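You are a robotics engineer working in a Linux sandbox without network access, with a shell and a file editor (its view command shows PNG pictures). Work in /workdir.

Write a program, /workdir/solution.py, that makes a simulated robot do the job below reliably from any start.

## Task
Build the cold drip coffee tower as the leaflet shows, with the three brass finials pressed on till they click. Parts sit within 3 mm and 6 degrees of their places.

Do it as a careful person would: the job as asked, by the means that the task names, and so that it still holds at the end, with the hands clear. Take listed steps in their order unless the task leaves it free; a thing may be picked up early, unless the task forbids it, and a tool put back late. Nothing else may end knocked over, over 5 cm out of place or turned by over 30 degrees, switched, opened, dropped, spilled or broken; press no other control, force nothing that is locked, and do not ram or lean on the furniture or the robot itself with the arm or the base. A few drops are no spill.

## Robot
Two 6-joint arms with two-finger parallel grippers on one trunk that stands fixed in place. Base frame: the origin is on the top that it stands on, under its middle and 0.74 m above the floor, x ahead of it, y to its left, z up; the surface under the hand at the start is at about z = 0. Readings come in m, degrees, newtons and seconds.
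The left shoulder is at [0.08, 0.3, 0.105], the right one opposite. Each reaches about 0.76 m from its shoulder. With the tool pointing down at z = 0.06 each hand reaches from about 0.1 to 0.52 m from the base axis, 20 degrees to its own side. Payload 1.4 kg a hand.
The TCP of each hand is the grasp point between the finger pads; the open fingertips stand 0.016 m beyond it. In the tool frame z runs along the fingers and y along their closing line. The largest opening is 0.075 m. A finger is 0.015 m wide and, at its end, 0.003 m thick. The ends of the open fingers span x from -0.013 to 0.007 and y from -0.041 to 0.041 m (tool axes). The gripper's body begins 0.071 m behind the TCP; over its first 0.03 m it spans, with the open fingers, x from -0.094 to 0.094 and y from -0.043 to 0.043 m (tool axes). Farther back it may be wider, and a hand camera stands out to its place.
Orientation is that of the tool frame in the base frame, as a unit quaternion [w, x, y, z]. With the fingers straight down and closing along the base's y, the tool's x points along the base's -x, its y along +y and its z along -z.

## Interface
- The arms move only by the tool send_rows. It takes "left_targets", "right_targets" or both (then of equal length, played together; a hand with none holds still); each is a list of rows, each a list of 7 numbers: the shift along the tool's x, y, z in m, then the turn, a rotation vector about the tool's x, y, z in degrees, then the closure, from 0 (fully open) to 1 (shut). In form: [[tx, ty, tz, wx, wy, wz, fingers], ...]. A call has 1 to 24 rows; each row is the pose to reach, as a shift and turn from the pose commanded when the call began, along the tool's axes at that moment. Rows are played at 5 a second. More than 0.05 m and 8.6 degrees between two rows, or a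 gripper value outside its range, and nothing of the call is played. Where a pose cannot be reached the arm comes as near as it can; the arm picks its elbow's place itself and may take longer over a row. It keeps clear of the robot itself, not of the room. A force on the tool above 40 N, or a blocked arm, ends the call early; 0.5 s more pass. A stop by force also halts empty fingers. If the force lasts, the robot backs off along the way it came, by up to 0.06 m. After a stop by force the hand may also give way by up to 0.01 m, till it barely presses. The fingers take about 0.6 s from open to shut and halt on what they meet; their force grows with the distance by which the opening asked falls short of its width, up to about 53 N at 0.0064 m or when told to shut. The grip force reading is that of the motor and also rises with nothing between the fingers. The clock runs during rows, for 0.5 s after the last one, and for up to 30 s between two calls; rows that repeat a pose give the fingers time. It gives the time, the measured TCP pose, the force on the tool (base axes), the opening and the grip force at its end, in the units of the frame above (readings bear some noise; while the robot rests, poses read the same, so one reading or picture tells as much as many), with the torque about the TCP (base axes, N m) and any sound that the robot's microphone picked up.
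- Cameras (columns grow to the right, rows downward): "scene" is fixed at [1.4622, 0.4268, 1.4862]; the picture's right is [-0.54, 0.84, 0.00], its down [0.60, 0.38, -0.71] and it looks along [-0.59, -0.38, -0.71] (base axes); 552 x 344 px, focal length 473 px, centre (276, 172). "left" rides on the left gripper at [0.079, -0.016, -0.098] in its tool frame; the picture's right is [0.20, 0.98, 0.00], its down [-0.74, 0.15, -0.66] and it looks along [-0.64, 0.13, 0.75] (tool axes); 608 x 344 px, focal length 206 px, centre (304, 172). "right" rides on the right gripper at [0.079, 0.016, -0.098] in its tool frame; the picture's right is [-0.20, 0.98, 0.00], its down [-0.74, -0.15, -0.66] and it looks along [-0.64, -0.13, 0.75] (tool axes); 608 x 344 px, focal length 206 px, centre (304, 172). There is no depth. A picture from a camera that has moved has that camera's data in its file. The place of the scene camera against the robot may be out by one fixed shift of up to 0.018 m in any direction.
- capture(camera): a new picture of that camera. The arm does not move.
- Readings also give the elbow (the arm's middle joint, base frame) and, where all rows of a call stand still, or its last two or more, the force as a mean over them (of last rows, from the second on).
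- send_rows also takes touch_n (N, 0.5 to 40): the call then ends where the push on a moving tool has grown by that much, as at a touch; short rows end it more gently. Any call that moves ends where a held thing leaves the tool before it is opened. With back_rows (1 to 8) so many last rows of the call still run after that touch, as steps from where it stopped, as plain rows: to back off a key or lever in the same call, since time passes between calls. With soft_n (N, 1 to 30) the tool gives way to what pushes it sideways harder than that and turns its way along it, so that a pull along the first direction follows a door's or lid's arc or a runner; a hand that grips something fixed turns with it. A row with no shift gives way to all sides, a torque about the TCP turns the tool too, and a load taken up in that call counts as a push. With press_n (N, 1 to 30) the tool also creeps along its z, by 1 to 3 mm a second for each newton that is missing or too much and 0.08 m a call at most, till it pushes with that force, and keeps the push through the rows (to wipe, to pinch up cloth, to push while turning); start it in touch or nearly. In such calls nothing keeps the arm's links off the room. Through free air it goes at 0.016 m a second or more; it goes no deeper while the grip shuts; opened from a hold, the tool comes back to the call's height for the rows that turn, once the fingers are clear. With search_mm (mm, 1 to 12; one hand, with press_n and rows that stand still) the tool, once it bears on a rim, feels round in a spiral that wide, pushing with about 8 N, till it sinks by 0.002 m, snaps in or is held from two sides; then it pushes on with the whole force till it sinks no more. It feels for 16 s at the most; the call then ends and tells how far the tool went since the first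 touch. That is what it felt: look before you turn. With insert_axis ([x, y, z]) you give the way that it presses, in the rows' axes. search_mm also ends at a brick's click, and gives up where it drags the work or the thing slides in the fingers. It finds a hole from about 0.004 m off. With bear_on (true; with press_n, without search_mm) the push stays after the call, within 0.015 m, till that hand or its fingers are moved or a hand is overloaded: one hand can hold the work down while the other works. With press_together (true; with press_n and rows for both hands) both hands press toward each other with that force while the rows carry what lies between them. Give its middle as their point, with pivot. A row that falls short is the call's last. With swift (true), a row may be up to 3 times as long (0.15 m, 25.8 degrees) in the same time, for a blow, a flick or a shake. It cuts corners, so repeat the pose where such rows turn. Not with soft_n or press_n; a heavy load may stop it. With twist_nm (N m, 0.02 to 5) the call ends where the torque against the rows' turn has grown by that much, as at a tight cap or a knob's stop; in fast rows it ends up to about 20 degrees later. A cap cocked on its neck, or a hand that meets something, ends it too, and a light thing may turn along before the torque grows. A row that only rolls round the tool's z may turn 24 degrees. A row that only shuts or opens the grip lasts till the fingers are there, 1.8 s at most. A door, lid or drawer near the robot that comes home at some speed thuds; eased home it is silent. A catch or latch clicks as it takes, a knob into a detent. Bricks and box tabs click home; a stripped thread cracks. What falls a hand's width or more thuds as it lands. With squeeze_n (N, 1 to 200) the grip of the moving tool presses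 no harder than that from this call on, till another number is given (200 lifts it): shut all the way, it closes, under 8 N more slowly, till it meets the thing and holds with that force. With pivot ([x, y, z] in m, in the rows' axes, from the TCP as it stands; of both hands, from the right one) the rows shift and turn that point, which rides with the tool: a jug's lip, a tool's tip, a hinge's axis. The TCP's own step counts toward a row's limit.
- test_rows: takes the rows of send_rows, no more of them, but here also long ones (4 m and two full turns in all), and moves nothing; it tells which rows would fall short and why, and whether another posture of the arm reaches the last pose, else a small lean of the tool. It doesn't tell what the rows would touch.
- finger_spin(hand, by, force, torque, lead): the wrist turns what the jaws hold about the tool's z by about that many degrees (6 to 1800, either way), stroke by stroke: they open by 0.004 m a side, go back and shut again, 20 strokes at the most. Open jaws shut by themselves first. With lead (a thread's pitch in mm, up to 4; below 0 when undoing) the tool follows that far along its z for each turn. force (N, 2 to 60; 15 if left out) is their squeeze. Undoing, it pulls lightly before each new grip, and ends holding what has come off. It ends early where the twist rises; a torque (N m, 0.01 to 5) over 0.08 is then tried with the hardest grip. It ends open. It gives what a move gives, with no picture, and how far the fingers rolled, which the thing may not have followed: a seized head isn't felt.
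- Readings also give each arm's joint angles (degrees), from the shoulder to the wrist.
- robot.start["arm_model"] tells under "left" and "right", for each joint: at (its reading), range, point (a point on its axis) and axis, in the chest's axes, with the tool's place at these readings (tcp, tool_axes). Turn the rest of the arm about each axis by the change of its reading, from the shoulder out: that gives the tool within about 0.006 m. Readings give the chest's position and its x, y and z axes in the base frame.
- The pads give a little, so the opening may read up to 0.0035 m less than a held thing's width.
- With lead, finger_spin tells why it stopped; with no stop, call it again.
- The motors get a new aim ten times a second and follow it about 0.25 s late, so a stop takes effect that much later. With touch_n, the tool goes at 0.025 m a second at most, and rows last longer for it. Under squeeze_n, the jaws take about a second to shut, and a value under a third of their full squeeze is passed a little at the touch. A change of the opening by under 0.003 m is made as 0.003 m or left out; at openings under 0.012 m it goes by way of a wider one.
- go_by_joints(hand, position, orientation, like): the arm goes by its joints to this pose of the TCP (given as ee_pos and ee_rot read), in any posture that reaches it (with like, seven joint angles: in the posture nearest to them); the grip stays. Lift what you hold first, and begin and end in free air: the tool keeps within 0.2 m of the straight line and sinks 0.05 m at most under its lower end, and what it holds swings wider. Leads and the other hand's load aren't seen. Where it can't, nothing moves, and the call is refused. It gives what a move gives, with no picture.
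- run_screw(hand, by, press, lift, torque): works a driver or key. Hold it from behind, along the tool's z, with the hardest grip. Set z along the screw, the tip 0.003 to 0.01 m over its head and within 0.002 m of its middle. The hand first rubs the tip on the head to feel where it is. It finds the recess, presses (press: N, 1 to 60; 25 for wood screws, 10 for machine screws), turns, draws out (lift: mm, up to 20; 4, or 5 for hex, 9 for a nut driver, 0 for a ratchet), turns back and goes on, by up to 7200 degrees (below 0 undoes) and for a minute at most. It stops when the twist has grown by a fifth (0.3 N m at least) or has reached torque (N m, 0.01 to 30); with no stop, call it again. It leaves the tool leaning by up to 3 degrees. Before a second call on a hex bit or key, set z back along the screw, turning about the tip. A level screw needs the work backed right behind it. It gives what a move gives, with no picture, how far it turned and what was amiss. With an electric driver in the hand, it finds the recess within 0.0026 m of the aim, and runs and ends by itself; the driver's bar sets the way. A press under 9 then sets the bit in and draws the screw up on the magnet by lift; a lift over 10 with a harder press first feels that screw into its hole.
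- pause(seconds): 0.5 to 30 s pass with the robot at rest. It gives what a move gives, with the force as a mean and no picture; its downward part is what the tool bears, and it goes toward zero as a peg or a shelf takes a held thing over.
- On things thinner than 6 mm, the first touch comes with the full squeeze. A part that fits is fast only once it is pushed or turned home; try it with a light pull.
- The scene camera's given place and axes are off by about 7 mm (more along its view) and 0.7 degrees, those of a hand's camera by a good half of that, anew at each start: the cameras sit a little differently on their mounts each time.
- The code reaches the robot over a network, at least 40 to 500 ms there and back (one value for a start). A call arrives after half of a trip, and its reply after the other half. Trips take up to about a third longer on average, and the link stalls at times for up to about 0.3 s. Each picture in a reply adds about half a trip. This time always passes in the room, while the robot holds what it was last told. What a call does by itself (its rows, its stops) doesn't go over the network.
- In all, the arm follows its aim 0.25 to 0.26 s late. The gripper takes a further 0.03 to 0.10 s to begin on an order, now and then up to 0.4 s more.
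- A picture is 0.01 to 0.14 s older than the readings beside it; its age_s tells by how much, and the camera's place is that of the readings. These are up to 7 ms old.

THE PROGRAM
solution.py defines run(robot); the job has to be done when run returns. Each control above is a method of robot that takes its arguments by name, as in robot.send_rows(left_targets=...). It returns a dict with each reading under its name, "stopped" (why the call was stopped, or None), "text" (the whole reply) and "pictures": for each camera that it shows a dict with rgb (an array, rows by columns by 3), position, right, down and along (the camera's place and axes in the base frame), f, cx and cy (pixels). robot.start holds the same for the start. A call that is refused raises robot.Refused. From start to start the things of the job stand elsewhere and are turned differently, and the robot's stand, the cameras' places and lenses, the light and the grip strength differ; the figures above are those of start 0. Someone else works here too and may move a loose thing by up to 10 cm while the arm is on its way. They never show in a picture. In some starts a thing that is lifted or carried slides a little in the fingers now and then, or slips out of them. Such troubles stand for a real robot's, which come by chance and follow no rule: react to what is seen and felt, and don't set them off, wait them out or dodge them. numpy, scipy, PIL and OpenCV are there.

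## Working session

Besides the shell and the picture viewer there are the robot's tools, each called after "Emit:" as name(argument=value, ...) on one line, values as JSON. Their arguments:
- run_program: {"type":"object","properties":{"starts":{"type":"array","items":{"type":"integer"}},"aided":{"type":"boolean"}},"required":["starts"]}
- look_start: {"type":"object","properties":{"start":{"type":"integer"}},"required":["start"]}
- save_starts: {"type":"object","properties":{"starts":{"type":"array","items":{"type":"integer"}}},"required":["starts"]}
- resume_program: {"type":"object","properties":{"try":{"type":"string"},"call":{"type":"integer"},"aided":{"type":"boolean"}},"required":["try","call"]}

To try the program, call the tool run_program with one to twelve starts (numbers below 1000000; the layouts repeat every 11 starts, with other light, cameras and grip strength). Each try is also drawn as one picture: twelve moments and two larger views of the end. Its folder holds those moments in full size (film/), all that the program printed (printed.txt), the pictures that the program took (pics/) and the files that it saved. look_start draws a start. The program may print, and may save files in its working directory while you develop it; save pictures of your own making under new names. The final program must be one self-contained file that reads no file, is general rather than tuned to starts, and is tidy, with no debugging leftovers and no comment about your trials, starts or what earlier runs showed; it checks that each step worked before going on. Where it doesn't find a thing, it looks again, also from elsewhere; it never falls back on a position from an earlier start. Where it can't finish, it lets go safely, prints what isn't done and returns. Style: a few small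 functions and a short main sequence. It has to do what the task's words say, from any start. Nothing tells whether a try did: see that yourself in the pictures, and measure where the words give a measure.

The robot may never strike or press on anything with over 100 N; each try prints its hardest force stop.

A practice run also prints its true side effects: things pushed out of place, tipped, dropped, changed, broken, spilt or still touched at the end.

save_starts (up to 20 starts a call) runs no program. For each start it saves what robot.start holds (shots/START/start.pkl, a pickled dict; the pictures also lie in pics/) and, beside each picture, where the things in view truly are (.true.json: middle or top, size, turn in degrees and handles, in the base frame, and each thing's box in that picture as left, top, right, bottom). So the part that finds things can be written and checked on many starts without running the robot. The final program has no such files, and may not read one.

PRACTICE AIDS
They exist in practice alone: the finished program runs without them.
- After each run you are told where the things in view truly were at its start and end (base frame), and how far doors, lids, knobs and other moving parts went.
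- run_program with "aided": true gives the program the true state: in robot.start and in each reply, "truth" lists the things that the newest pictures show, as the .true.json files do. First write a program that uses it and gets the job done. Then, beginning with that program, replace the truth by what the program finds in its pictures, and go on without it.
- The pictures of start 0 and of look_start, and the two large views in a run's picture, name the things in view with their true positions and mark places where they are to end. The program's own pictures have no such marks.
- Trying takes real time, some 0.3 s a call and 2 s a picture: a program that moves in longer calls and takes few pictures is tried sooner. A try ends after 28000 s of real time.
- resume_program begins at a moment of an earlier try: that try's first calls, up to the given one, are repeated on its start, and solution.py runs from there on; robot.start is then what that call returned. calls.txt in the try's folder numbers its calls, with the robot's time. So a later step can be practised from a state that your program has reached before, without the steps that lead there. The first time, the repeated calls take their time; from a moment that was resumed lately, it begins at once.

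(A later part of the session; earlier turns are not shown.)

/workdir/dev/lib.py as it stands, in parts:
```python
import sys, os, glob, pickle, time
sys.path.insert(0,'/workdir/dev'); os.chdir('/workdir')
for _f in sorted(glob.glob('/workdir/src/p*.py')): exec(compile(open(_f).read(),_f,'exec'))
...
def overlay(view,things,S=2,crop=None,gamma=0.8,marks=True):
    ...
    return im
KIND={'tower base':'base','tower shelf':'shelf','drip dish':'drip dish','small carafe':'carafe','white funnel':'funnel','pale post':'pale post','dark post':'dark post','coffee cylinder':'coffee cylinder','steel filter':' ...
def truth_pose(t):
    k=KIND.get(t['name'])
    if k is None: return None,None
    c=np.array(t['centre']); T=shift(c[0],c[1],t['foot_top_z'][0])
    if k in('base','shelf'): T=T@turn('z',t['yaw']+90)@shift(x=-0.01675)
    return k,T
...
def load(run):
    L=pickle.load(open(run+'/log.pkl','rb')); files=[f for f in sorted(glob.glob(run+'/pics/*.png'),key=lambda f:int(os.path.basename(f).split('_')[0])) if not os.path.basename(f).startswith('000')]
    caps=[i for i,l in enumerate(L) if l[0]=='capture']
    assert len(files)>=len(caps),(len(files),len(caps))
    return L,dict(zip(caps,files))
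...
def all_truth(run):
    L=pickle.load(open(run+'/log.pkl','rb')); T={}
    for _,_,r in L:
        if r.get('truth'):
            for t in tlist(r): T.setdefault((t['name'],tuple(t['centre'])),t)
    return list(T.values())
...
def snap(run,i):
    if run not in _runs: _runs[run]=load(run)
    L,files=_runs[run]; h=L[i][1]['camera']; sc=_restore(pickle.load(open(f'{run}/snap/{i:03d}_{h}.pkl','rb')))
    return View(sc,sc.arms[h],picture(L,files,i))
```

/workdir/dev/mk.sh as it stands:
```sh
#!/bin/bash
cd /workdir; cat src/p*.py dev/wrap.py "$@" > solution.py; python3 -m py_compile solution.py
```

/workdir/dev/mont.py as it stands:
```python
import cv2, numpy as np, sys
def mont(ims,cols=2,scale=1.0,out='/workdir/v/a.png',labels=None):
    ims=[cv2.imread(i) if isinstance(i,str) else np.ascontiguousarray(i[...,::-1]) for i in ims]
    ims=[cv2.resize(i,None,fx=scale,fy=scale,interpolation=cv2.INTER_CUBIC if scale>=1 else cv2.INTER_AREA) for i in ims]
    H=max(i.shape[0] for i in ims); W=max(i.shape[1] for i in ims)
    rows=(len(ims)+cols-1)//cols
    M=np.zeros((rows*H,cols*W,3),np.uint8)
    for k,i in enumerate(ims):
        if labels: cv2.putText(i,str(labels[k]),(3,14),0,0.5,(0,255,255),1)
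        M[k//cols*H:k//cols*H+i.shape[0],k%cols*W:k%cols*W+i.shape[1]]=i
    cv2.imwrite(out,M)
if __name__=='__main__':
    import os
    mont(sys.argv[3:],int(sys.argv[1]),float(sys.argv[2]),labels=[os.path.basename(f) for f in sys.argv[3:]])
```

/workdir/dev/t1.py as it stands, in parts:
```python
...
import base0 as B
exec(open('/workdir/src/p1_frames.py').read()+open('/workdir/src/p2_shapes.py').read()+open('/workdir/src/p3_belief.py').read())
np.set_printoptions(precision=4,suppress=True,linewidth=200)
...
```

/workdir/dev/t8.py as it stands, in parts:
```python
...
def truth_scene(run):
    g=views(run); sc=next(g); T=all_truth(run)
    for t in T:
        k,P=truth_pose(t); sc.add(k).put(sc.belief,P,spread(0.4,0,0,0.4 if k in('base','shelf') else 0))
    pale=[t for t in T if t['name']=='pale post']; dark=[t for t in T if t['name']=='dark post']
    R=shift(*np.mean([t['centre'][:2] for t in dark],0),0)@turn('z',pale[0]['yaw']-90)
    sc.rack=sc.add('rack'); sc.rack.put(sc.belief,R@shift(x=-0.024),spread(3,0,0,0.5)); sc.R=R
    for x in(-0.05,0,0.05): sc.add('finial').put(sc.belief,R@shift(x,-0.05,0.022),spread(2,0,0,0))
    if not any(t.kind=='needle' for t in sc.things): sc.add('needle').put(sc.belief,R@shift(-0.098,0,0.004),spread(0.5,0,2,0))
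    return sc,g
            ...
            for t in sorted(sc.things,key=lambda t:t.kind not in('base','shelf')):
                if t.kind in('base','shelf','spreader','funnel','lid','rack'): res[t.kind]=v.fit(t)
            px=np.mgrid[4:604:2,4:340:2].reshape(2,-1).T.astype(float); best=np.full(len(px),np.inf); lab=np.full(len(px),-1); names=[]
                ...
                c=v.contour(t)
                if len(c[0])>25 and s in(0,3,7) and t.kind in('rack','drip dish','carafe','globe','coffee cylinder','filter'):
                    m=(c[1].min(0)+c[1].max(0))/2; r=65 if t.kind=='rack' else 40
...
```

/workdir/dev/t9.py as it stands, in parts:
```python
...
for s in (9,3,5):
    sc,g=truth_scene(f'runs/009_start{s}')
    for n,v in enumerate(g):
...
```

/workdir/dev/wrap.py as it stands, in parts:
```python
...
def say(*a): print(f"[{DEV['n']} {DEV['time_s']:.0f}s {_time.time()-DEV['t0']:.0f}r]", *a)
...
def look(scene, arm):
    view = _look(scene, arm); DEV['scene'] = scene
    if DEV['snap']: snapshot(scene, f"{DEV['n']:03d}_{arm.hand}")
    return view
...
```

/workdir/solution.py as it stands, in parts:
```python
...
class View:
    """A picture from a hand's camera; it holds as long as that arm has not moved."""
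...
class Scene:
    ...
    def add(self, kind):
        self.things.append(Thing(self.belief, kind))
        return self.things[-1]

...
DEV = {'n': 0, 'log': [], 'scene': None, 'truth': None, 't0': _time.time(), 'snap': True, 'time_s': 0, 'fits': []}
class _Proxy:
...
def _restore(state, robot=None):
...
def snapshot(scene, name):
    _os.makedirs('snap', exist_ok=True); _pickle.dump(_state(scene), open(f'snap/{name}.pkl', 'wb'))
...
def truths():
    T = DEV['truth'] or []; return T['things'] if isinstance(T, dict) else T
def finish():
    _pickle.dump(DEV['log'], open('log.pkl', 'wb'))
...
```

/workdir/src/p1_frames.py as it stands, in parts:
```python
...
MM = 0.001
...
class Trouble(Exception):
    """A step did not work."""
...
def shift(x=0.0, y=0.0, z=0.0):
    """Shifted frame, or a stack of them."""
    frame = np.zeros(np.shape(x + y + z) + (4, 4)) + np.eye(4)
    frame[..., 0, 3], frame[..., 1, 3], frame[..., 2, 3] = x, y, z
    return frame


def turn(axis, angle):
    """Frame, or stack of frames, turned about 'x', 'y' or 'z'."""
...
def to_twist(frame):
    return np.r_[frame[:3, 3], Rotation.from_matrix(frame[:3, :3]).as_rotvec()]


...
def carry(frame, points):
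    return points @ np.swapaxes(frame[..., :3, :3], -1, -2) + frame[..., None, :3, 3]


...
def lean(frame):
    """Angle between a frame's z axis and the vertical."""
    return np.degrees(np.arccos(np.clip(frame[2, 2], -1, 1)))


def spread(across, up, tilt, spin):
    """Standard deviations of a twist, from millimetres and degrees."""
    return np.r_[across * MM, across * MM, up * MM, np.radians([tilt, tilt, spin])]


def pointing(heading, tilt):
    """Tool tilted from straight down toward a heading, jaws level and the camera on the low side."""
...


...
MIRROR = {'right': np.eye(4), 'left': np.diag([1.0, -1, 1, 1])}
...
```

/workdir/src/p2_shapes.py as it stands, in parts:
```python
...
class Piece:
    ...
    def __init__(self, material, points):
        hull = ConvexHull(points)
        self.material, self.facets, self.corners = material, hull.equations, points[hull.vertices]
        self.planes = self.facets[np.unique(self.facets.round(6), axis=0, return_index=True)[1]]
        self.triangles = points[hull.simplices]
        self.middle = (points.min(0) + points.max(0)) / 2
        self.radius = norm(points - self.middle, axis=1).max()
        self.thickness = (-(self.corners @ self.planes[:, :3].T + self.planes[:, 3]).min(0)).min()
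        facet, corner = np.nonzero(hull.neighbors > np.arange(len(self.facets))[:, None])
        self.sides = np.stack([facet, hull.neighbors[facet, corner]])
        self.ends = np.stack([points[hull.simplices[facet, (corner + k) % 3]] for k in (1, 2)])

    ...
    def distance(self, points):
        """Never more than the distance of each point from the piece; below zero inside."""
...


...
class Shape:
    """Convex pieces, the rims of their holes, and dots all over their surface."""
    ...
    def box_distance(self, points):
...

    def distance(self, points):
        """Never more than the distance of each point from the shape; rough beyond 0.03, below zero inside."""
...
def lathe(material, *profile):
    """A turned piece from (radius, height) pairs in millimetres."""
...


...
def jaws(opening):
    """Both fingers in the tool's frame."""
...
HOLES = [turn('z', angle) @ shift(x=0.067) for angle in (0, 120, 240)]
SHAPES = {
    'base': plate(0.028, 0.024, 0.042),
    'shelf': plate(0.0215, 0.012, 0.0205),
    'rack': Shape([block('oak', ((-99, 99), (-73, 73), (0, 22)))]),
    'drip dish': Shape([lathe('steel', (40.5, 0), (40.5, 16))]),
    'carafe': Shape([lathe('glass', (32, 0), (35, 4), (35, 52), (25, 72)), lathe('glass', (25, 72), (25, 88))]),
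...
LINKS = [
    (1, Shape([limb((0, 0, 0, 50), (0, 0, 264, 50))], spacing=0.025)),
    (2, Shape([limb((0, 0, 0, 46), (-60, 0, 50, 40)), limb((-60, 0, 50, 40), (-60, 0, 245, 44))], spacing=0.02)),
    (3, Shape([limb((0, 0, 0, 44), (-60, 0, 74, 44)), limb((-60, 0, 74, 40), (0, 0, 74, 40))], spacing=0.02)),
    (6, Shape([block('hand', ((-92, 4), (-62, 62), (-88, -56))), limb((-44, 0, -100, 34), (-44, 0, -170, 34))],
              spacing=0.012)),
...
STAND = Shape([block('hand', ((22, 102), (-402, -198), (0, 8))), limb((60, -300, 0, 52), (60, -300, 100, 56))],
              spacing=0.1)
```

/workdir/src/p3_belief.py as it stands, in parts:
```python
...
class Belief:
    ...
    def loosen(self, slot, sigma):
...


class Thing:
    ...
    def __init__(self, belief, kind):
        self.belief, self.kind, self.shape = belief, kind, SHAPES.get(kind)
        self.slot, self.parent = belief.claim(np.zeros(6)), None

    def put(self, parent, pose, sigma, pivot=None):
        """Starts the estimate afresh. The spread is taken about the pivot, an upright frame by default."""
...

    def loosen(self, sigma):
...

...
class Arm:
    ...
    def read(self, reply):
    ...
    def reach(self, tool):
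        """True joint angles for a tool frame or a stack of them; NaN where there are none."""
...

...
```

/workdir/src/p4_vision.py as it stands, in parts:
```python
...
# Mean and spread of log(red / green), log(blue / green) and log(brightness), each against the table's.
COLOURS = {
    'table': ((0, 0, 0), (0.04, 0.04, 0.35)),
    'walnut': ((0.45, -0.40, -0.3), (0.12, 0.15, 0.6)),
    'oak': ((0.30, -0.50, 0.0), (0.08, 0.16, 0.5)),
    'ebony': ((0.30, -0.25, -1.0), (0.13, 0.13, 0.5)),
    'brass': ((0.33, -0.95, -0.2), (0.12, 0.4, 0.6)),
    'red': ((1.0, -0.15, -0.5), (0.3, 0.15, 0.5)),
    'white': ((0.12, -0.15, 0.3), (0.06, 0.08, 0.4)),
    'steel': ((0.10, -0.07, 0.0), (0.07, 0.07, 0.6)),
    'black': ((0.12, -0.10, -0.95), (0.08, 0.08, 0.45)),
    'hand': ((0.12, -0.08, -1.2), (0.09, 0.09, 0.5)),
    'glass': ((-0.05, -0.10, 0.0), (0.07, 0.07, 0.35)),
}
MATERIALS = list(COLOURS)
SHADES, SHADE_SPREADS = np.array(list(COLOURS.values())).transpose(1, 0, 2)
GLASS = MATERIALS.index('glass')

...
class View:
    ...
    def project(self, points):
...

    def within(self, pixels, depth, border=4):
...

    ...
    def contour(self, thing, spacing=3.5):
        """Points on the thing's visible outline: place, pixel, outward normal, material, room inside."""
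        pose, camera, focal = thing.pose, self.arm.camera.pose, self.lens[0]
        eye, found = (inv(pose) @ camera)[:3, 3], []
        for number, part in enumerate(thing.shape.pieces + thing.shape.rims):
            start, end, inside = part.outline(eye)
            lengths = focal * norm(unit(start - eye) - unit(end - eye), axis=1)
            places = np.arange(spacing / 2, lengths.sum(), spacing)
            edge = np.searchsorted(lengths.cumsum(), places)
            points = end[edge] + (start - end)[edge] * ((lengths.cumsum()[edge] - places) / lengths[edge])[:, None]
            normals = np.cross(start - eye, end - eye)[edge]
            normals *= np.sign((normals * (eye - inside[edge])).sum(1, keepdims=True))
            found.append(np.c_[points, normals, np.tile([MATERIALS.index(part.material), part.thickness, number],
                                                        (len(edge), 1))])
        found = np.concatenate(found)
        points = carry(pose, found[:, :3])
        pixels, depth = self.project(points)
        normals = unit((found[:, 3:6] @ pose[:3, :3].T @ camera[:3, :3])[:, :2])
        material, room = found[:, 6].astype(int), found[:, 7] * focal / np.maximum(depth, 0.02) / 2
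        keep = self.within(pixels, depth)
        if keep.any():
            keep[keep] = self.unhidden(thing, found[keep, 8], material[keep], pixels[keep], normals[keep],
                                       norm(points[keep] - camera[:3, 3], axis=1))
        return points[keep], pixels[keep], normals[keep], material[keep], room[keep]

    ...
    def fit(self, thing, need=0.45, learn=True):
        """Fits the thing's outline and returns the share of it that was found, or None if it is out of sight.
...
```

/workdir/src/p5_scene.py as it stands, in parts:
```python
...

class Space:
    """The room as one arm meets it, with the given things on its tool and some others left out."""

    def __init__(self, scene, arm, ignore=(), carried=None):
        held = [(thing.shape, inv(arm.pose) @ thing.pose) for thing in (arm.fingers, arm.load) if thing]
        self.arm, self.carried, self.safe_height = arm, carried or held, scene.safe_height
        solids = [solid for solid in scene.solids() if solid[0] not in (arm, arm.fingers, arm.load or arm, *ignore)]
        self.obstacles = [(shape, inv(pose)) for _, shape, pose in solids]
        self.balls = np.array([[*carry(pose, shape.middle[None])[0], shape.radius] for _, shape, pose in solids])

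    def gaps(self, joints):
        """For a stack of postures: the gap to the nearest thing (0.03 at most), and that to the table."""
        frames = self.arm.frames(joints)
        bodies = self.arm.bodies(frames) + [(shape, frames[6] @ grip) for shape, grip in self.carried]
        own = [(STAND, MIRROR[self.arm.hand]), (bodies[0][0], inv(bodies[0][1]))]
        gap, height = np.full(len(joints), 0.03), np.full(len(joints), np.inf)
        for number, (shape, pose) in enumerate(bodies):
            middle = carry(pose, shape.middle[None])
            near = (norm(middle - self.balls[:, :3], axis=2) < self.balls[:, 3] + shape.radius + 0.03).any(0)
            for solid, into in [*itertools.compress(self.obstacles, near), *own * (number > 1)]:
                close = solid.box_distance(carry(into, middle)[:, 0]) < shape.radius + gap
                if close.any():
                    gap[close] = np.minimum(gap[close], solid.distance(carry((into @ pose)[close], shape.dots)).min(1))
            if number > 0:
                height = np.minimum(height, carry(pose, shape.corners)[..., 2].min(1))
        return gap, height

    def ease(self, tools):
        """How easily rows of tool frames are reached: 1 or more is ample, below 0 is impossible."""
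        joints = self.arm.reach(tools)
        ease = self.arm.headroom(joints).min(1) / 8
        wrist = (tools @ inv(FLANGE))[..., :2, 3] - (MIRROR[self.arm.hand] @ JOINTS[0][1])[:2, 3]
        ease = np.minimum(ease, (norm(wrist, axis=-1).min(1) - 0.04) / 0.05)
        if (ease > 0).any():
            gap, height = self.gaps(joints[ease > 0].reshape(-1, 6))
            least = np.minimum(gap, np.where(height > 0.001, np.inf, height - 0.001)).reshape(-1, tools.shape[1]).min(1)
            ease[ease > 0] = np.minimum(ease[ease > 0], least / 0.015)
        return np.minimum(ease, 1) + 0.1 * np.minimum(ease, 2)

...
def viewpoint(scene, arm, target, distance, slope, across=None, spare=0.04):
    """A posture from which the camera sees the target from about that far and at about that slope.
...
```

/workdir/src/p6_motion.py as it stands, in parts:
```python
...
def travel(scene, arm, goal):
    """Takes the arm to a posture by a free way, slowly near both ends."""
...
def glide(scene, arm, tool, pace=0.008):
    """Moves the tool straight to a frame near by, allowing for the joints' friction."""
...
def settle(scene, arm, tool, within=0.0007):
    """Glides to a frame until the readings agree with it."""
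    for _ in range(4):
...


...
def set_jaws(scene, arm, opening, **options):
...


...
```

```bash
cd /workdir && python3 - <<'E'
import re
p='src/p4_vision.py'; s=open(p).read()
a=s.index("COLOURS = {"); b=s.index("MATERIALS = list")
s=s[:a]+'''COLOURS = {
    'table': ((0, 0, 0), (0.04, 0.04, 0.35)),
    'walnut': ((0.38, -0.32, -0.3), (0.07, 0.09, 0.45)),
    'oak': ((0.33, -0.47, -0.25), (0.06, 0.09, 0.45)),
    'ebony': ((0.32, -0.32, -1.35), (0.09, 0.13, 0.35)),
    'brass': ((0.38, -1.05, -0.6), (0.13, 0.33, 0.65)),
    'red': ((0.9, -0.15, -0.5), (0.25, 0.15, 0.5)),
    'white': ((0.12, -0.15, 0.25), (0.05, 0.06, 0.3)),
    'steel': ((0.10, -0.08, 0.0), (0.05, 0.06, 0.6)),
    'black': ((0.12, -0.08, -0.7), (0.06, 0.07, 0.45)),
    'hand': ((0.11, -0.09, -1.1), (0.08, 0.08, 0.5)),
    'glass': ((-0.05, -0.07, -0.1), (0.06, 0.07, 0.35)),
}
'''+s[b:]
open(p,'w').write(s)

p='src/p5_scene.py'; s=open(p).read()
a=s.index("class Space:"); b=s.index("    def ease(")
s=s[:a]+'''class Space:
    """The room as one arm meets it. What its tool carries may come as close as it likes to the things touched."""

    def __init__(self, scene, arm, touched=(), carried=None):
        held = [(thing.shape, inv(arm.pose) @ thing.pose) for thing in (arm.fingers, arm.load) if thing]
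        self.arm, self.carried, self.safe_height = arm, carried or held, scene.safe_height
        solids = [solid for solid in scene.solids() if solid[0] not in (arm, arm.fingers, arm.load or arm)]
        self.obstacles = [(shape, inv(pose)) for _, shape, pose in solids]
        self.balls = np.array([[*carry(pose, shape.middle[None])[0], shape.radius] for _, shape, pose in solids])
        self.untouched = np.array([owner not in touched for owner, _, _ in solids])

    def gaps(self, joints):
        """For a stack of postures: the gap to the nearest thing (0.03 at most), and that to the table."""
        frames = self.arm.frames(joints)
        bodies = self.arm.bodies(frames) + [(shape, frames[6] @ grip) for shape, grip in self.carried]
        own = [(STAND, MIRROR[self.arm.hand]), (bodies[0][0], inv(bodies[0][1]))]
        gap, height = np.full(len(joints), 0.03), np.full(len(joints), np.inf)
        for number, (shape, pose) in enumerate(bodies):
            middle = carry(pose, shape.middle[None])
            near = (norm(middle - self.balls[:, :3], axis=2) < self.balls[:, 3] + shape.radius + 0.03).any(0)
            near &= self.untouched | (number < len(LINKS))
            for solid, into in [*itertools.compress(self.obstacles, near), *own * (number > 1)]:
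                close = solid.box_distance(carry(into, middle)[:, 0]) < shape.radius + gap
                if close.any():
                    gap[close] = np.minimum(gap[close], solid.distance(carry((into @ pose)[close], shape.dots)).min(1))
            if number > 0:
                height = np.minimum(height, carry(pose, shape.corners)[..., 2].min(1))
        return gap, height

'''+s[b:]
open(p,'w').write(s)
E
cat > src/p8_skills.py <<'E'
# ---------------------------------------------------------------- picking and placing

# In millimetres: the grasp's offset from the part's axis, the height of the fingertips on the part,
# the width held and the opening to come and go with; then the tool's tilts to choose from.
Grip = collections.namedtuple('Grip', 'offset tips width opening tilts')
GRIPS = {
    'drip dish': Grip(40, 6.5, 1.5, 22, (10, 20, 0)),
    'carafe': Grip(0, 73, 50, 75, (20, 30, 10)),
    'funnel': Grip(0, 10, 52, 75, (20, 30, 10, 0)),
    'pale post': Grip(0, 112, 18, 38, (40, 50, 30, 60)),
    'shelf': Grip(-37.2, 2, 35.5, 49, (25, 30, 35, 40, 45)),
    'coffee cylinder': Grip(0, 70, 56, 75, (45, 35, 55)),
    'filter': Grip(0, 51, 13, 25, (36, 40, 44)),
    'spreader': Grip(0, 7, 56, 75, (40, 35, 45)),
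    'dark post': Grip(0, 85, 18, 38, (50, 60, 40)),
    'finial': Grip(0, 3, 20, 38, (50, 45, 55)),
    'globe': Grip(0, 81, 52, 75, (60, 55, 65)),
    'lid': Grip(0, 7, 54, 75, (50, 48, 46)),
    'needle': Grip(0, 106, 20, 38, (80, 85, 75)),
}
PARKED = np.array([30, -25, 65, 75, 90, 0])
PAD = 0.009  # from the TCP to the middle of the pads


def spins(kind):
    return turn('z', np.arange(0, 360, 120 if kind == 'shelf' else 15))


def grasp(kind, side, tilt):
    """The tool's frame in the part's."""
    grip = GRIPS[kind]
    height = (grip.tips + 7 * np.cos(np.radians(tilt)) + 6.3 * np.sin(np.radians(tilt))) * MM
    return shift(grip.offset * MM, 0, height) @ pointing(side, tilt) @ shift(z=-PAD)


def clearance(kind):
    """How far the open fingers must rise to be clear of the part."""
    return SHAPES[kind].high[2] - GRIPS[kind].tips * MM + 0.004


def easiest(space, frames, hold, rise):
    """The frame in which a part is best reached with this hold, there and straight above, and how easily."""
    tools = frames[:, None] @ shift(z=np.linspace(0, rise, 3)) @ hold
    strain = np.nan_to_num(norm((space.arm.reach(tools[:, 0])[:, 4:] - [90, 0]) / 90, axis=1))
    ease = space.ease(tools)
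    ease *= 1 - 0.1 * strain
    return ease.max(), frames[ease.argmax()]


def choose(scene, step, parts, seat):
    """The part to take, its spin and the hold on it that suit both the pick and the seat."""
    arm, grip, options = scene.arms['right'], GRIPS[step.kind], []
    fingers = [(jaws(grip.opening * MM), np.eye(4))]
    for rank, tilt in enumerate(grip.tilts):
        for side in (90, -90)[:1 + bool(grip.offset)]:
            hold = grasp(step.kind, side, tilt)
            placing, _ = easiest(Space(scene, arm, [seat.holder], fingers), seat.pose @ spins(step.kind), hold,
                                 max(step.depth * MM + 0.008, clearance(step.kind)))
            for part in parts:
                picking, frame = easiest(Space(scene, arm, [part, part.parent], fingers), part.pose @ spins(step.kind),
                                         hold, clearance(step.kind) + 0.015)
                options.append((min(picking, placing) * (1 - 0.04 * rank), part, inv(part.pose) @ frame, hold, tilt, picking, placing))
    ease, part, spin, hold, *info = max(options, key=lambda option: option[0])
    say('choose', step.name, np.array(info), part.pose[:3, 3])
    if ease <= 0:
        raise Trouble('no way to hold the ' + step.kind)
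    return part, spin, hold


def observe(scene, arm, things):
    """Fits things to a new picture; returns the share of each one's outline that was found."""
    view = look(scene, arm)
    view.fit(arm.fingers)
    return [view.fit(thing) for thing in things]


def neighbours(scene, part, within=0.2):
    others = [thing for thing in scene.things if thing.parent and thing is not part]
    return [thing for thing in others if norm(thing.pose[:2, 3] - part.pose[:2, 3]) < within]


def pick(scene, step, parts, seat):
    arm, grip = scene.arms['right'], GRIPS[step.kind]
    part, spin, hold = choose(scene, step, parts, seat)
    part.rest = part.rest @ spin
    set_jaws(scene, arm, grip.opening * MM)
    top = clearance(step.kind)
    travel(scene, arm, arm.reach(part.pose @ shift(z=top + 0.015) @ hold))
    for height in (top, top / 2 if top > 0.03 else 0.004, 0):
        shares = observe(scene, arm, [part] + neighbours(scene, part))
        say('pick', height, shares[0], to_twist(inv(part.pose) @ arm.pose @ inv(hold)) * 1000)
        if not shares[0] or shares[0] < 0.45:
            raise Trouble('lost sight of the ' + step.kind)
        settle(scene, arm, part.pose @ shift(z=height) @ hold, 0.001)
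    set_jaws(scene, arm, 0)
    say('closed', arm.opening, to_twist(inv(part.pose) @ arm.pose @ inv(hold)) * 1000)
    if abs(arm.opening - grip.width * MM) > 0.006:
        raise Trouble('missed the ' + step.kind)
    arm.load, arm.width = part, arm.opening
    upward = part.pose[:3, 2] * (0.02 + max(part.parent.shape.high[2] - part.pose[2, 3], 0) if part.parent is not scene.belief else 0.02 * part.pose[:3, 2])
    part.put(arm.fingers, arm.pose @ inv(hold), spread(1.5, 1.5, 1.5, 1.5), shift(*carry(arm.pose, np.array([[0, 0, PAD]]))[0]))
    glide(scene, arm, shift(*upward) @ arm.pose, 0.004)
    say('lifted', arm.opening, observe(scene, arm, [part]), scene.belief.mean[part.slot] * 1000)
    return part


def misfit(part, seat):
    """The part's foot and its axis in the seat's frame."""
    local = inv(seat) @ part.pose
    return local[:3, 3], lean(local)


def place(scene, step, part, seat):
    arm, watcher, grip = scene.arms['right'], scene.arms['left'], GRIPS[step.kind]
    depth = step.depth * MM
    hold = inv(part.pose) @ arm.pose
    fingers = [(jaws(grip.opening * MM), np.eye(4))]
    ease, frame = easiest(Space(scene, arm, [seat.holder], fingers), seat.pose @ spins(step.kind), hold, depth + 0.012)
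    spin = inv(seat.pose) @ frame
    aim = lambda height: seat.pose @ spin @ shift(z=height) @ inv(part.pose) @ arm.pose
    travel(scene, arm, arm.reach(aim(depth + 0.015)))
    mouth = (seat.pose @ shift(z=depth))[:3, 3]
    travel(scene, watcher, viewpoint(scene, watcher, mouth, 0.18, 25, mouth - arm.camera.pose[:3, 3]))
    part.loosen(spread(1, 1, 1, 1))
    tower = [thing for thing in scene.things if thing.built]

    def check(tag):
        shares = [observe(scene, each, [seat.holder, part] + [t for t in tower if t is not seat.holder] + [arm.fingers] * (each is watcher))[:2] for each in (arm, watcher)]
        foot, tilt = misfit(part, seat.pose)
        say(tag, np.array(shares, float).ravel().round(2), (foot * 1000).round(1), round(tilt, 1), 'lag', (arm.command - arm.joints).round(1))
        return foot
    check('hover')
    settle(scene, arm, aim(depth + 0.006))
    for _ in range(3):
        foot = check('near')
        if norm(foot[:2]) < 0.0007 and abs(foot[2] - depth - 0.003) < 0.002:
            break
        settle(scene, arm, aim(depth + 0.003), 0.0005)
    glide(scene, arm, aim(-0.002), 0.003)
    part.loosen(spread(0.5, 0.5, 0.5, 0.5))
    foot = check('down')
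    set_jaws(scene, arm, grip.opening * MM)
    arm.load, part.built = None, True
    part.put(seat.holder, seat.pose @ spin, spread(1, 2, 1, 1))
    glide(scene, arm, shift(z=clearance(step.kind)) @ arm.pose, 0.005)
    check('after')
E
cat > src/p9_main.py <<'E'
# ---------------------------------------------------------------- the job

# What goes on what; in millimetres, the height of its foot over that of its holder and how deep it engages.
Step = collections.namedtuple('Step', 'name kind on hole height depth')
STEPS = [
    Step('drip dish', 'drip dish', 'base', None, 20, 4),
    Step('carafe', 'carafe', 'drip dish', None, 1.5, 14.5),
    Step('funnel', 'funnel', 'carafe', None, 80, 8),
    *[Step(f'pale post {hole + 1}', 'pale post', 'base', hole, 10, 14) for hole in range(3)],
    Step('lower shelf', 'shelf', 'base', None, 149, 26),
    Step('coffee cylinder', 'coffee cylinder', 'lower shelf', None, 2, 10),
    Step('filter', 'filter', 'coffee cylinder', None, 15, 80),
    Step('spreader', 'spreader', 'coffee cylinder', None, 89, 6),
    *[Step(f'dark post {hole + 1}', 'dark post', 'lower shelf', hole, 12, 14) for hole in range(3)],
    Step('upper shelf', 'shelf', 'lower shelf', None, 125, 24),
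    *[Step(f'finial {hole + 1}', 'finial', 'upper shelf', hole, 12, 12) for hole in range(3)],
    Step('globe', 'globe', 'upper shelf', None, 2, 10),
    Step('lid', 'lid', 'globe', None, 92, 6),
    Step('needle', 'needle', 'lid', None, -89, 106),
]


class Seat:
    """The place where a part belongs, riding on its holder."""

    def __init__(self, holder, step):
        self.holder = holder
        self.offset = shift(z=step.height * MM) @ (np.eye(4) if step.hole is None else HOLES[step.hole])

    @property
    def pose(self):
        return self.holder.pose @ self.offset


def build(scene, step):
    holder = next(thing for thing in scene.things if thing.built == step.on)
    seat = Seat(holder, step)
    travel(scene, scene.arms['left'], PARKED)
    part = pick(scene, step, [thing for thing in scene.things if thing.kind == step.kind and not thing.built], seat)
    place(scene, step, part, seat)
    part.built = step.name
E
sed -i 's/self.slot, self.parent = belief.claim(np.zeros(6)), None/self.slot, self.parent, self.built = belief.claim(np.zeros(6)), None, None/' src/p3_belief.py
python3 - <<'E'
import pickle,json
s=pickle.load(open('/workdir/runs/009_start0/log.pkl','rb'))
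print([ (t['name']) for t in (s[0][2]['truth']['things'] if isinstance(s[0][2]['truth'],dict) else s[0][2]['truth'])])
E
cat runs/009_start0/calls.txt | head -5
```

```text
['tower base', 'drip dish', 'small carafe', 'white funnel', 'pale post', 'dark post', 'pale post', 'dark post', 'pale post', 'dark post', 'tower shelf', 'tower shelf', 'coffee cylinder', 'steel filter', 'red spreader', 'water globe']
1 4.7 s send_rows
2 4.8 s capture
3 8.3 s send_rows
4 8.3 s capture
5 11.0 s send_rows
```

```bash
cd /workdir && ls src && cat > dev/s2.py <<'E'
_KIND={'tower base':'base','tower shelf':'shelf','small carafe':'carafe','white funnel':'funnel','steel filter':'filter','red spreader':'spreader','water globe':'globe','globe lid':'lid','drip needle':'needle','brass finial':'finial'}
def from_truth(scene):
    T=truths(); R=None
    dark=[t for t in T if t['name']=='dark post']; pale=[t for t in T if t['name']=='pale post']
    R=shift(*np.mean([t['centre'][:2] for t in dark],0),0)@turn('z',pale[0]['yaw']-90)
    rack=scene.add('rack'); rack.put(scene.belief,R@shift(x=-0.024),spread(3,0,0,1))
    for x in(-0.05,0,0.05):
        scene.add('finial').put(rack,R@shift(x,-0.05,0.022),spread(1,0,0,0))
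        scene.add('dark post').put(rack,R@shift(x,0,0.022),spread(1,0,0,0))
        scene.add('pale post').put(rack,R@shift(x,0.05,0.008),spread(1,0,1,0))
    scene.add('needle').put(rack,R@shift(-0.098,0,0.004),spread(1,0,2,0))
    for t in T:
        k=_KIND.get(t['name'],t['name'])
        if k in('dark post','pale post','needle','finial'): continue
        P=shift(*t['centre'][:2],0)
        if k in('base','shelf'): P=P@turn('z',t['yaw']+90)@shift(x=-0.01675)
        th=scene.add(k); th.put(scene.belief,P,spread(2,0,0,1 if k in('base','shelf') else 0))
        if k=='base': th.built='base'
    if not any(t.kind=='lid' for t in scene.things):
        b=[t for t in T if t['name']=='tower base'][0]['centre']
        scene.add('lid').put(scene.belief,shift(*min(LIDS,key=lambda l:norm(np.array(l[0])-b[:2]))[1],0),spread(2,0,0,0))
def run(robot):
    robot=_Proxy(robot)
    try:
        if RESUME: 
            import base64,zlib; scene=_restore(_pickle.loads(zlib.decompress(base64.b64decode(RESUME))),robot); DEV['n']=CALL0
        else:
            scene=Scene(robot); from_truth(scene); scene.safe_height=0.115
            for hand,arm in scene.arms.items():
                v=View(scene,arm,robot.start['pictures'][hand]); v.fit(arm.fingers)
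                for t in sorted(scene.things,key=lambda t:t.kind not in('base','shelf')): v.fit(t)
            arm=scene.arms['right']
            for x,y in ((0.3,-0.3),(0.28,-0.62)):
                travel(scene,arm,viewpoint(scene,arm,np.array([x,y,0.]),0.35,65,spare=0.06)); v=look(scene,arm)
                for t in sorted(scene.things,key=lambda t:t.kind not in('base','shelf')): v.fit(t)
        for i,step in enumerate(STEPS[:LAST]):
            if any(t.built==step.name for t in scene.things): continue
            snapshot(scene,f"step{i:02d}_{DEV['n']}")
            build(scene,step)
        snapshot(scene,f"step{LAST:02d}_{DEV['n']}")
    except Exception: _tb.print_exc()
    finally: finish()
E
python3 - <<'E'
import sys; sys.path.insert(0,'/workdir/dev')
from lib import *
out=[]
for s in range(11):
    T=all_truth(f'runs/009_start{s}'); b=[t for t in T if t['name']=='tower base'][0]; l=[t for t in T if t['name']=='globe lid']
    if l: out.append((b['centre'][:2],l[0]['centre'][:2]))
    else: print('no lid',s)
open('dev/lids.py','w').write('LIDS='+repr(out)+'\n')
E
cat > dev/go.py <<'E'
"""python3 dev/go.py LAST [run step]: builds solution.py for the truth-started test, optionally resumed"""
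import sys,glob,base64,zlib,os
os.chdir('/workdir'); last=int(sys.argv[1]); res,call='',0
if len(sys.argv)>2:
    f=glob.glob(f'runs/{sys.argv[2]}/snap/step{int(sys.argv[3]):02d}_*.pkl')[0]; call=int(f.split('_')[-1][:-4])
    res=base64.b64encode(zlib.compress(open(f,'rb').read())).decode(); print('resume',sys.argv[2],'call',call)
open('/tmp/cfg.py','w').write(f'LAST={last}\nCALL0={call}\nRESUME={res!r}\n')
os.system('dev/mk.sh dev/lids.py /tmp/cfg.py dev/s2.py '+os.environ.get('EXTRA',''))
E
python3 dev/go.py 3; cat dev/lids.py
```

```text
p1_frames.py
p2_shapes.py
p3_belief.py
p4_vision.py
p5_scene.py
p6_motion.py
p8_skills.py
p9_main.py
no lid 0
no lid 1
no lid 6
no lid 9
no lid 10
LIDS=[([0.298, -0.283], [0.191, 0.121]), ([0.24, -0.267], [0.144, 0.107]), ([0.253, -0.288], [0.255, 0.147]), ([0.231, -0.28], [0.105, 0.079]), ([0.26, -0.216], [0.211, 0.167]), ([0.245, -0.266], [0.158, 0.077])]
```

Emit:
run_program(starts=[2], aided=true)

```text
start 2: the program ran to its end; ended at 27 s after 14 calls; force stops 0; side effects: none; picture: runs/010_start2/film.png
truly, at the start (base frame, m): tower base middle [0.298, -0.283, 0.012], turned 87.0 degrees; drip dish middle [0.414, -0.106, 0.008], turned 89.0 degrees; small carafe middle [0.306, -0.13, 0.044], turned 101.0 degrees; white funnel middle [0.128, -0.193, 0.012], turned 62.0 degrees; pale post middle [0.226, -0.615, 0.091], turned 105.0 degrees; dark post middle [0.239, -0.663, 0.091], turned 105.0 degrees; pale post middle [0.177, -0.628, 0.091], turned 105.0 degrees; dark post middle [0.19, -0.676, 0.091], turned 105.0 degrees; pale post middle [0.129, -0.641, 0.091], turned 105.0 degrees; dark post middle [0.142, -0.689, 0.091], turned 105.0 degrees; tower shelf middle [0.386, -0.496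, 0.006], turned 87.0 degrees; tower shelf middle [0.208, -0.475, 0.006], turned 90.0 degrees; coffee cylinder middle [0.445, -0.005, 0.048], turned 103.0 degrees; steel filter middle [0.318, -0.013, 0.031], turned 68.0 degrees; water globe middle [0.405, 0.136, 0.049], turned 75.0 degrees; globe lid middle [0.191, 0.121, 0.009], turned 116.0 degrees
truly, at the end (base frame, m): tower base middle [0.298, -0.283, 0.012], turned 87.0 degrees; drip dish middle [0.414, -0.106, 0.008], turned 89.0 degrees; small carafe middle [0.306, -0.13, 0.044], turned 101.0 degrees; white funnel middle [0.128, -0.193, 0.012], turned 62.0 degrees; pale post middle [0.226, -0.615, 0.091], turned 105.0 degrees; dark post middle [0.239, -0.663, 0.091], turned 105.0 degrees; pale post middle [0.177, -0.628, 0.091], turned 105.0 degrees; dark post middle [0.19, -0.676, 0.091], turned 105.0 degrees; pale post middle [0.129, -0.641, 0.091], turned 105.0 degrees; dark post middle [0.142, -0.689, 0.091], turned 105.0 degrees; tower shelf middle [0.386, -0.496, 0.006], turned 87.0 degrees; tower shelf middle [0.208, -0.475, 0.006], turned 90.0 degrees; coffee cylinder middle [0.445, -0.005, 0.048], turned 103.0 degrees; steel filter middle [0.318, -0.013, 0.031], turned 68.0 degrees; red spreader middle [0.201, 0.007, 0.01], turned 98.0 degrees; water globe middle [0.405, 0.136, 0.049], turned 75.0 degrees
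[6 17s 8r] choose drip dish [10.      1.1009  1.1966] [ 0.4118 -0.1084  0.    ]
[9 24s 10r] pick 0.0135 0.4875 [ 5.6749 -4.2263 29.6134  0.7654 -6.6448  0.835 ]
[14 27s 12r] pick 0.004 0.43373493975903615 [-0.4488 -0.6565 12.3216 -4.718  -4.0985  5.2589]
Traceback (most recent call last):
  File "solution.py", line 1164, in run
    build(scene,step)
    ~~~~~^^^^^^^^^^^^
  File "solution.py", line 1069, in build
    part = pick(scene, step, [thing for thing in scene.things if thing.kind == step.kind and not thing.built], seat)
  File "solution.py", line 977, in pick
    raise Trouble('lost sight of the ' + step.kind)
<run_path>.Trouble: lost sight of the drip dish
```

```bash
cd /workdir && cat > dev/sv.py <<'E'
"""python3 dev/sv.py run kind[,kind] radius calls... : refit and overlay, cropped round the first kind"""
from lib import *
def caps(run): return sorted(int(os.path.basename(f).split('_')[0]) for f in glob.glob(run+'/snap/[0-9]*.pkl'))
def show(run,kinds,r,calls,cols=2,W=700,fit=True):
    ims=[]
    for i in calls:
        v=snap(run,i); sc=v.scene; R=sc.arms['right']
        ts=[t for k in kinds for t in sc.things if t.parent and (t.kind==k or t.built==k or k=='load' and t is R.load)]
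        if fit: v.fit(v.arm.fingers); sh=[v.fit(t,need=0.3) for t in ts]; print(i,v.arm.hand,np.array(sh,float).round(2))
        m=v.project(carry(R.pose,np.array([[0,0,0.015]])))[0][0]
        m=np.clip(m,[r,r*0.75],[608-r,344-r*0.75])
        im=overlay(v,ts+[R.fingers],4,(m[0]-r,m[1]-r*0.75,m[0]+r,m[1]+r*0.75))
        ims.append(cv2.resize(im,(W,W*3//4),interpolation=cv2.INTER_AREA))
    mont(ims,cols,1,labels=calls)
if __name__=='__main__':
    run='runs/'+sys.argv[1]
    if len(sys.argv)==2: print(caps(run)); sys.exit()
    calls=[int(c) for c in sys.argv[4:]]
    show(run,sys.argv[2].split(','),float(sys.argv[3]),calls,2 if len(calls)<5 else 3,700 if len(calls)<5 else 500)
E
python3 dev/sv.py 010_start2 'drip dish' 130 9 14
```

```text
9 right [0.5]
14 right [0.43]
```

View /workdir/v/a.png

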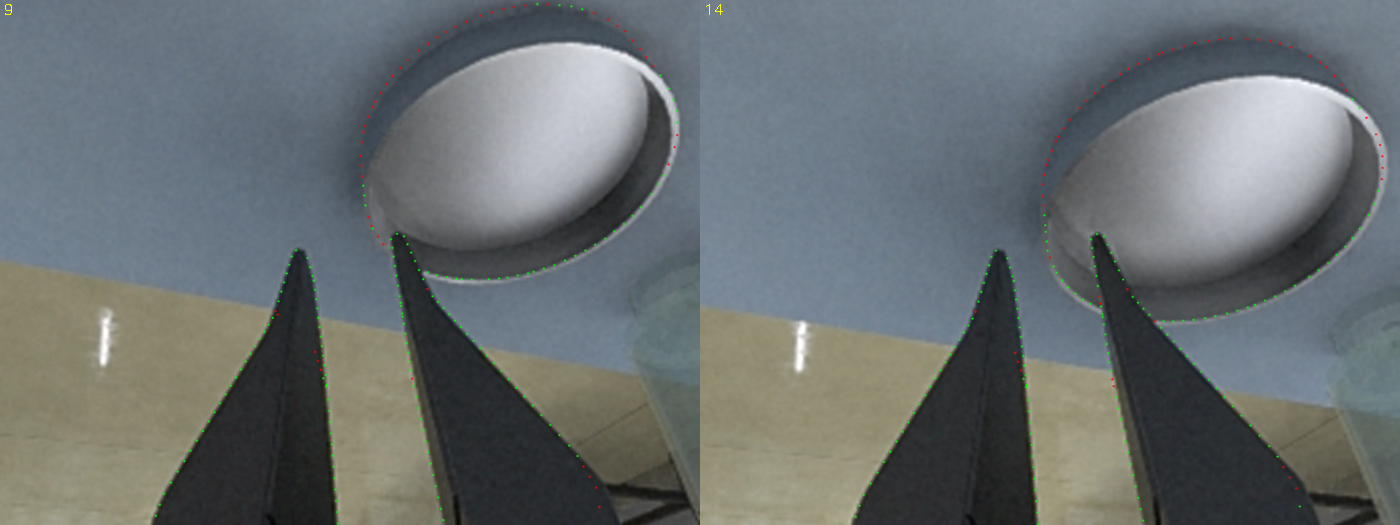

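```bash
cd /workdir && python3 - <<'E'
def sub(p,a,b):
    s=open(p).read(); assert a in s,(p,a); open(p,'w').write(s.replace(a,b))
sub('src/p4_vision.py',"    'table': ((0, 0, 0), (0.04, 0.04, 0.35)),","    'mirror': ((0, 0, 0), (0.04, 0.04, 0.35)),")
sub('src/p4_vision.py',"GLASS = MATERIALS.index('glass')","GLASS, MIRRORING = MATERIALS.index('glass'), MATERIALS.index('mirror')")
sub('src/p4_vision.py',"keep = self.within(pixels, depth)\n","keep = self.within(pixels, depth) & (material != MIRRORING)\n")
sub('src/p2_shapes.py',"Shape([lathe('steel', (40.5, 0), (40.5, 16))])","Shape([lathe('mirror', (40.5, 0), (40.5, 15.5)), lathe('steel', (40.5, 15.5), (40.5, 16))])")
sub('src/p2_shapes.py',"        self.thickness = (-(self.corners @ self.planes[:, :3].T + self.planes[:, 3]).min(0)).min()","        self.thickness = max((-(self.corners @ self.planes[:, :3].T + self.planes[:, 3]).min(0)).min(), 0.002)")
E
python3 - <<'E'
import sys,json; sys.path.insert(0,'/workdir/dev')
from lib import *
out=[]
for s in range(11):
    T=[]
    for f in sorted(glob.glob(f'shots/{s}/pics/*.true.json')): T+=json.load(open(f))['things']
    T+=all_truth(f'runs/009_start{s}'); U=[]
    for t in T:
        if not any(u['name']==t['name'] and (t['name'] not in('tower shelf','pale post','dark post','brass finial') or norm(np.array(u['centre'])-t['centre'])<0.02) for u in U): U.append({k:t[k] for k in('name','centre','yaw','foot_top_z')})
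    print(s,len(U),[k for k in KIND if not any(u['name']==k for u in U)],set(u['name'] for u in U)-set(KIND)); out.append(U)
open('dev/lids.py','w').write('LAYOUTS='+repr(out)+'\n')
s=open('dev/s2.py').read()
s=s.replace("T=truths(); R=None","b=[t for t in truths() if t['name']=='tower base'][0]['centre']; T=min(LAYOUTS,key=lambda U:norm(np.array([t for t in U if t['name']=='tower base'][0]['centre'])-b))")
a=s.index("    if not any(t.kind=='lid'"); b=s.index("def run(")
open('dev/s2.py','w').write(s[:a]+s[b:])
E
python3 dev/sv.py 010_start2 'drip dish' 130 9 14; python3 dev/go.py 3
```

```text
0 16 ['globe lid', 'drip needle', 'brass finial'] set()
1 16 ['globe lid', 'drip needle', 'brass finial'] set()
2 18 ['brass finial'] set()
3 18 ['brass finial'] set()
4 17 ['drip needle', 'brass finial'] set()
5 17 ['drip needle', 'brass finial'] set()
6 16 ['globe lid', 'drip needle', 'brass finial'] set()
7 17 ['drip needle', 'brass finial'] set()
8 17 ['drip needle', 'brass finial'] set()
9 16 ['globe lid', 'drip needle', 'brass finial'] set()
10 16 ['globe lid', 'drip needle', 'brass finial'] set()
9 right [0.85]
14 right [0.82]
```

Emit:
run_program(starts=[2], aided=true)

```text
start 2: the program ran to its end; ended at 62 s after 55 calls; force stops 0; side effects: none; picture: runs/011_start2/film.png
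truly, at the start (base frame, m): tower base middle [0.298, -0.283, 0.012], turned 87.0 degrees; drip dish middle [0.414, -0.106, 0.008], turned 89.0 degrees; small carafe middle [0.306, -0.13, 0.044], turned 101.0 degrees; white funnel middle [0.128, -0.193, 0.012], turned 62.0 degrees; pale post middle [0.226, -0.615, 0.091], turned 105.0 degrees; dark post middle [0.239, -0.663, 0.091], turned 105.0 degrees; pale post middle [0.177, -0.628, 0.091], turned 105.0 degrees; dark post middle [0.19, -0.676, 0.091], turned 105.0 degrees; pale post middle [0.129, -0.641, 0.091], turned 105.0 degrees; dark post middle [0.142, -0.689, 0.091], turned 105.0 degrees; tower shelf middle [0.386, -0.496, 0.006], turned 87.0 degrees; tower shelf middle [0.208, -0.475, 0.006], turned 90.0 degrees; coffee cylinder middle [0.445, -0.005, 0.048], turned 103.0 degrees; steel filter middle [0.318, -0.013, 0.031], turned 68.0 degrees; water globe middle [0.405, 0.136, 0.049], turned 75.0 degrees; globe lid middle [0.191, 0.121, 0.009], turned 116.0 degrees
truly, at the end (base frame, m): tower base middle [0.298, -0.283, 0.012], turned 87.0 degrees; drip dish middle [0.316, -0.284, 0.027], turned 54.0 degrees; small carafe middle [0.306, -0.13, 0.044], turned 101.0 degrees; white funnel middle [0.128, -0.193, 0.012], turned 62.0 degrees; pale post middle [0.226, -0.615, 0.091], turned 105.0 degrees; dark post middle [0.239, -0.663, 0.091], turned 105.0 degrees; pale post middle [0.177, -0.628, 0.091], turned 105.0 degrees; dark post middle [0.19, -0.676, 0.091], turned 105.0 degrees; pale post middle [0.129, -0.641, 0.091], turned 105.0 degrees; dark post middle [0.142, -0.689, 0.091], turned 105.0 degrees; tower shelf middle [0.386, -0.496, 0.006], turned 87.0 degrees; tower shelf middle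 [0.208, -0.475, 0.006], turned 90.0 degrees; coffee cylinder middle [0.445, -0.005, 0.048], turned 103.0 degrees; steel filter middle [0.318, -0.013, 0.031], turned 68.0 degrees; red spreader middle [0.201, 0.007, 0.01], turned 98.0 degrees; water globe middle [0.405, 0.136, 0.049], turned 75.0 degrees
[6 15s 7r] choose drip dish [10.      1.1043  1.1968] [ 0.4132 -0.1082  0.    ]
[9 21s 10r] pick 0.0135 0.8157894736842105 [  5.5836  -0.6382  29.5937  -0.2456 -12.3079  10.9654]
[14 25s 12r] pick 0.004 0.7974683544303798 [-0.8655 -0.302  13.1547 -4.7315 -0.7042  7.8172]
[19 28s 14r] pick 0 0.759493670886076 [ 0.451  -1.3173  4.062  -3.8431 -0.9872  1.9589]
[24 33s 16r] closed 0.0027 [ 0.53    1.5544  3.0471  2.5732 -0.1453 -0.8885]
[26 34s 17r] lifted 0.0027 [np.float64(0.8589743589743589)] [  0.1194  -1.3496  -1.3822 -15.8922   0.7271   3.0155]
[30 41s 23r] hover [0.62 0.83 0.45  nan] [-1.4 -0.7 18.1] 0.1 lag [-0.1 -0.5 -0.   0.2 -0.5  0.4]
[35 44s 26r] near [0.66 0.86 0.41  nan] [-0.8 -0.6 11. ] 0.1 lag [-0.2 -0.2  0.  -0.2 -0.5 -0. ]
[39 46s 28r] near [0.62 0.88 0.45  nan] [-0.3  0.3  7.4] 0.1 lag [ 0.2 -0.1 -0.5 -0.  -0.2  0.2]
[42 48s 30r] down [0.64 0.79 0.42  nan] [-0.2 -0.5  0.5] 0.2 lag [ 0.  -0.1  0.3 -0.8 -0.2  0. ]
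[46 50s 32r] after [0.79 0.91 0.45  nan] [0.4 0.1 0.2] 1.4 lag [-0.3 -0.2 -0.   0.1 -0.2 -0.3]
[47 54s 34r] choose carafe [20.      1.1939  1.1894] [ 0.3081 -0.1333  0.    ]
[50 59s 36r] pick 0.019 0.4835164835164835 [ 3.9695  2.5594 37.1703  6.0861 -9.6858  0.2819]
[55 62s 38r] pick 0.004 0.37623762376237624 [-1.4432  1.2306 19.16    1.9418  1.6392  9.1443]
Traceback (most recent call last):
  File "solution.py", line 1161, in run
    build(scene,step)
    ~~~~~^^^^^^^^^^^^
  File "solution.py", line 1069, in build
    part = pick(scene, step, [thing for thing in scene.things if thing.kind == step.kind and not thing.built], seat)
  File "solution.py", line 977, in pick
    raise Trouble('lost sight of the ' + step.kind)
<run_path>.Trouble: lost sight of the carafe
```

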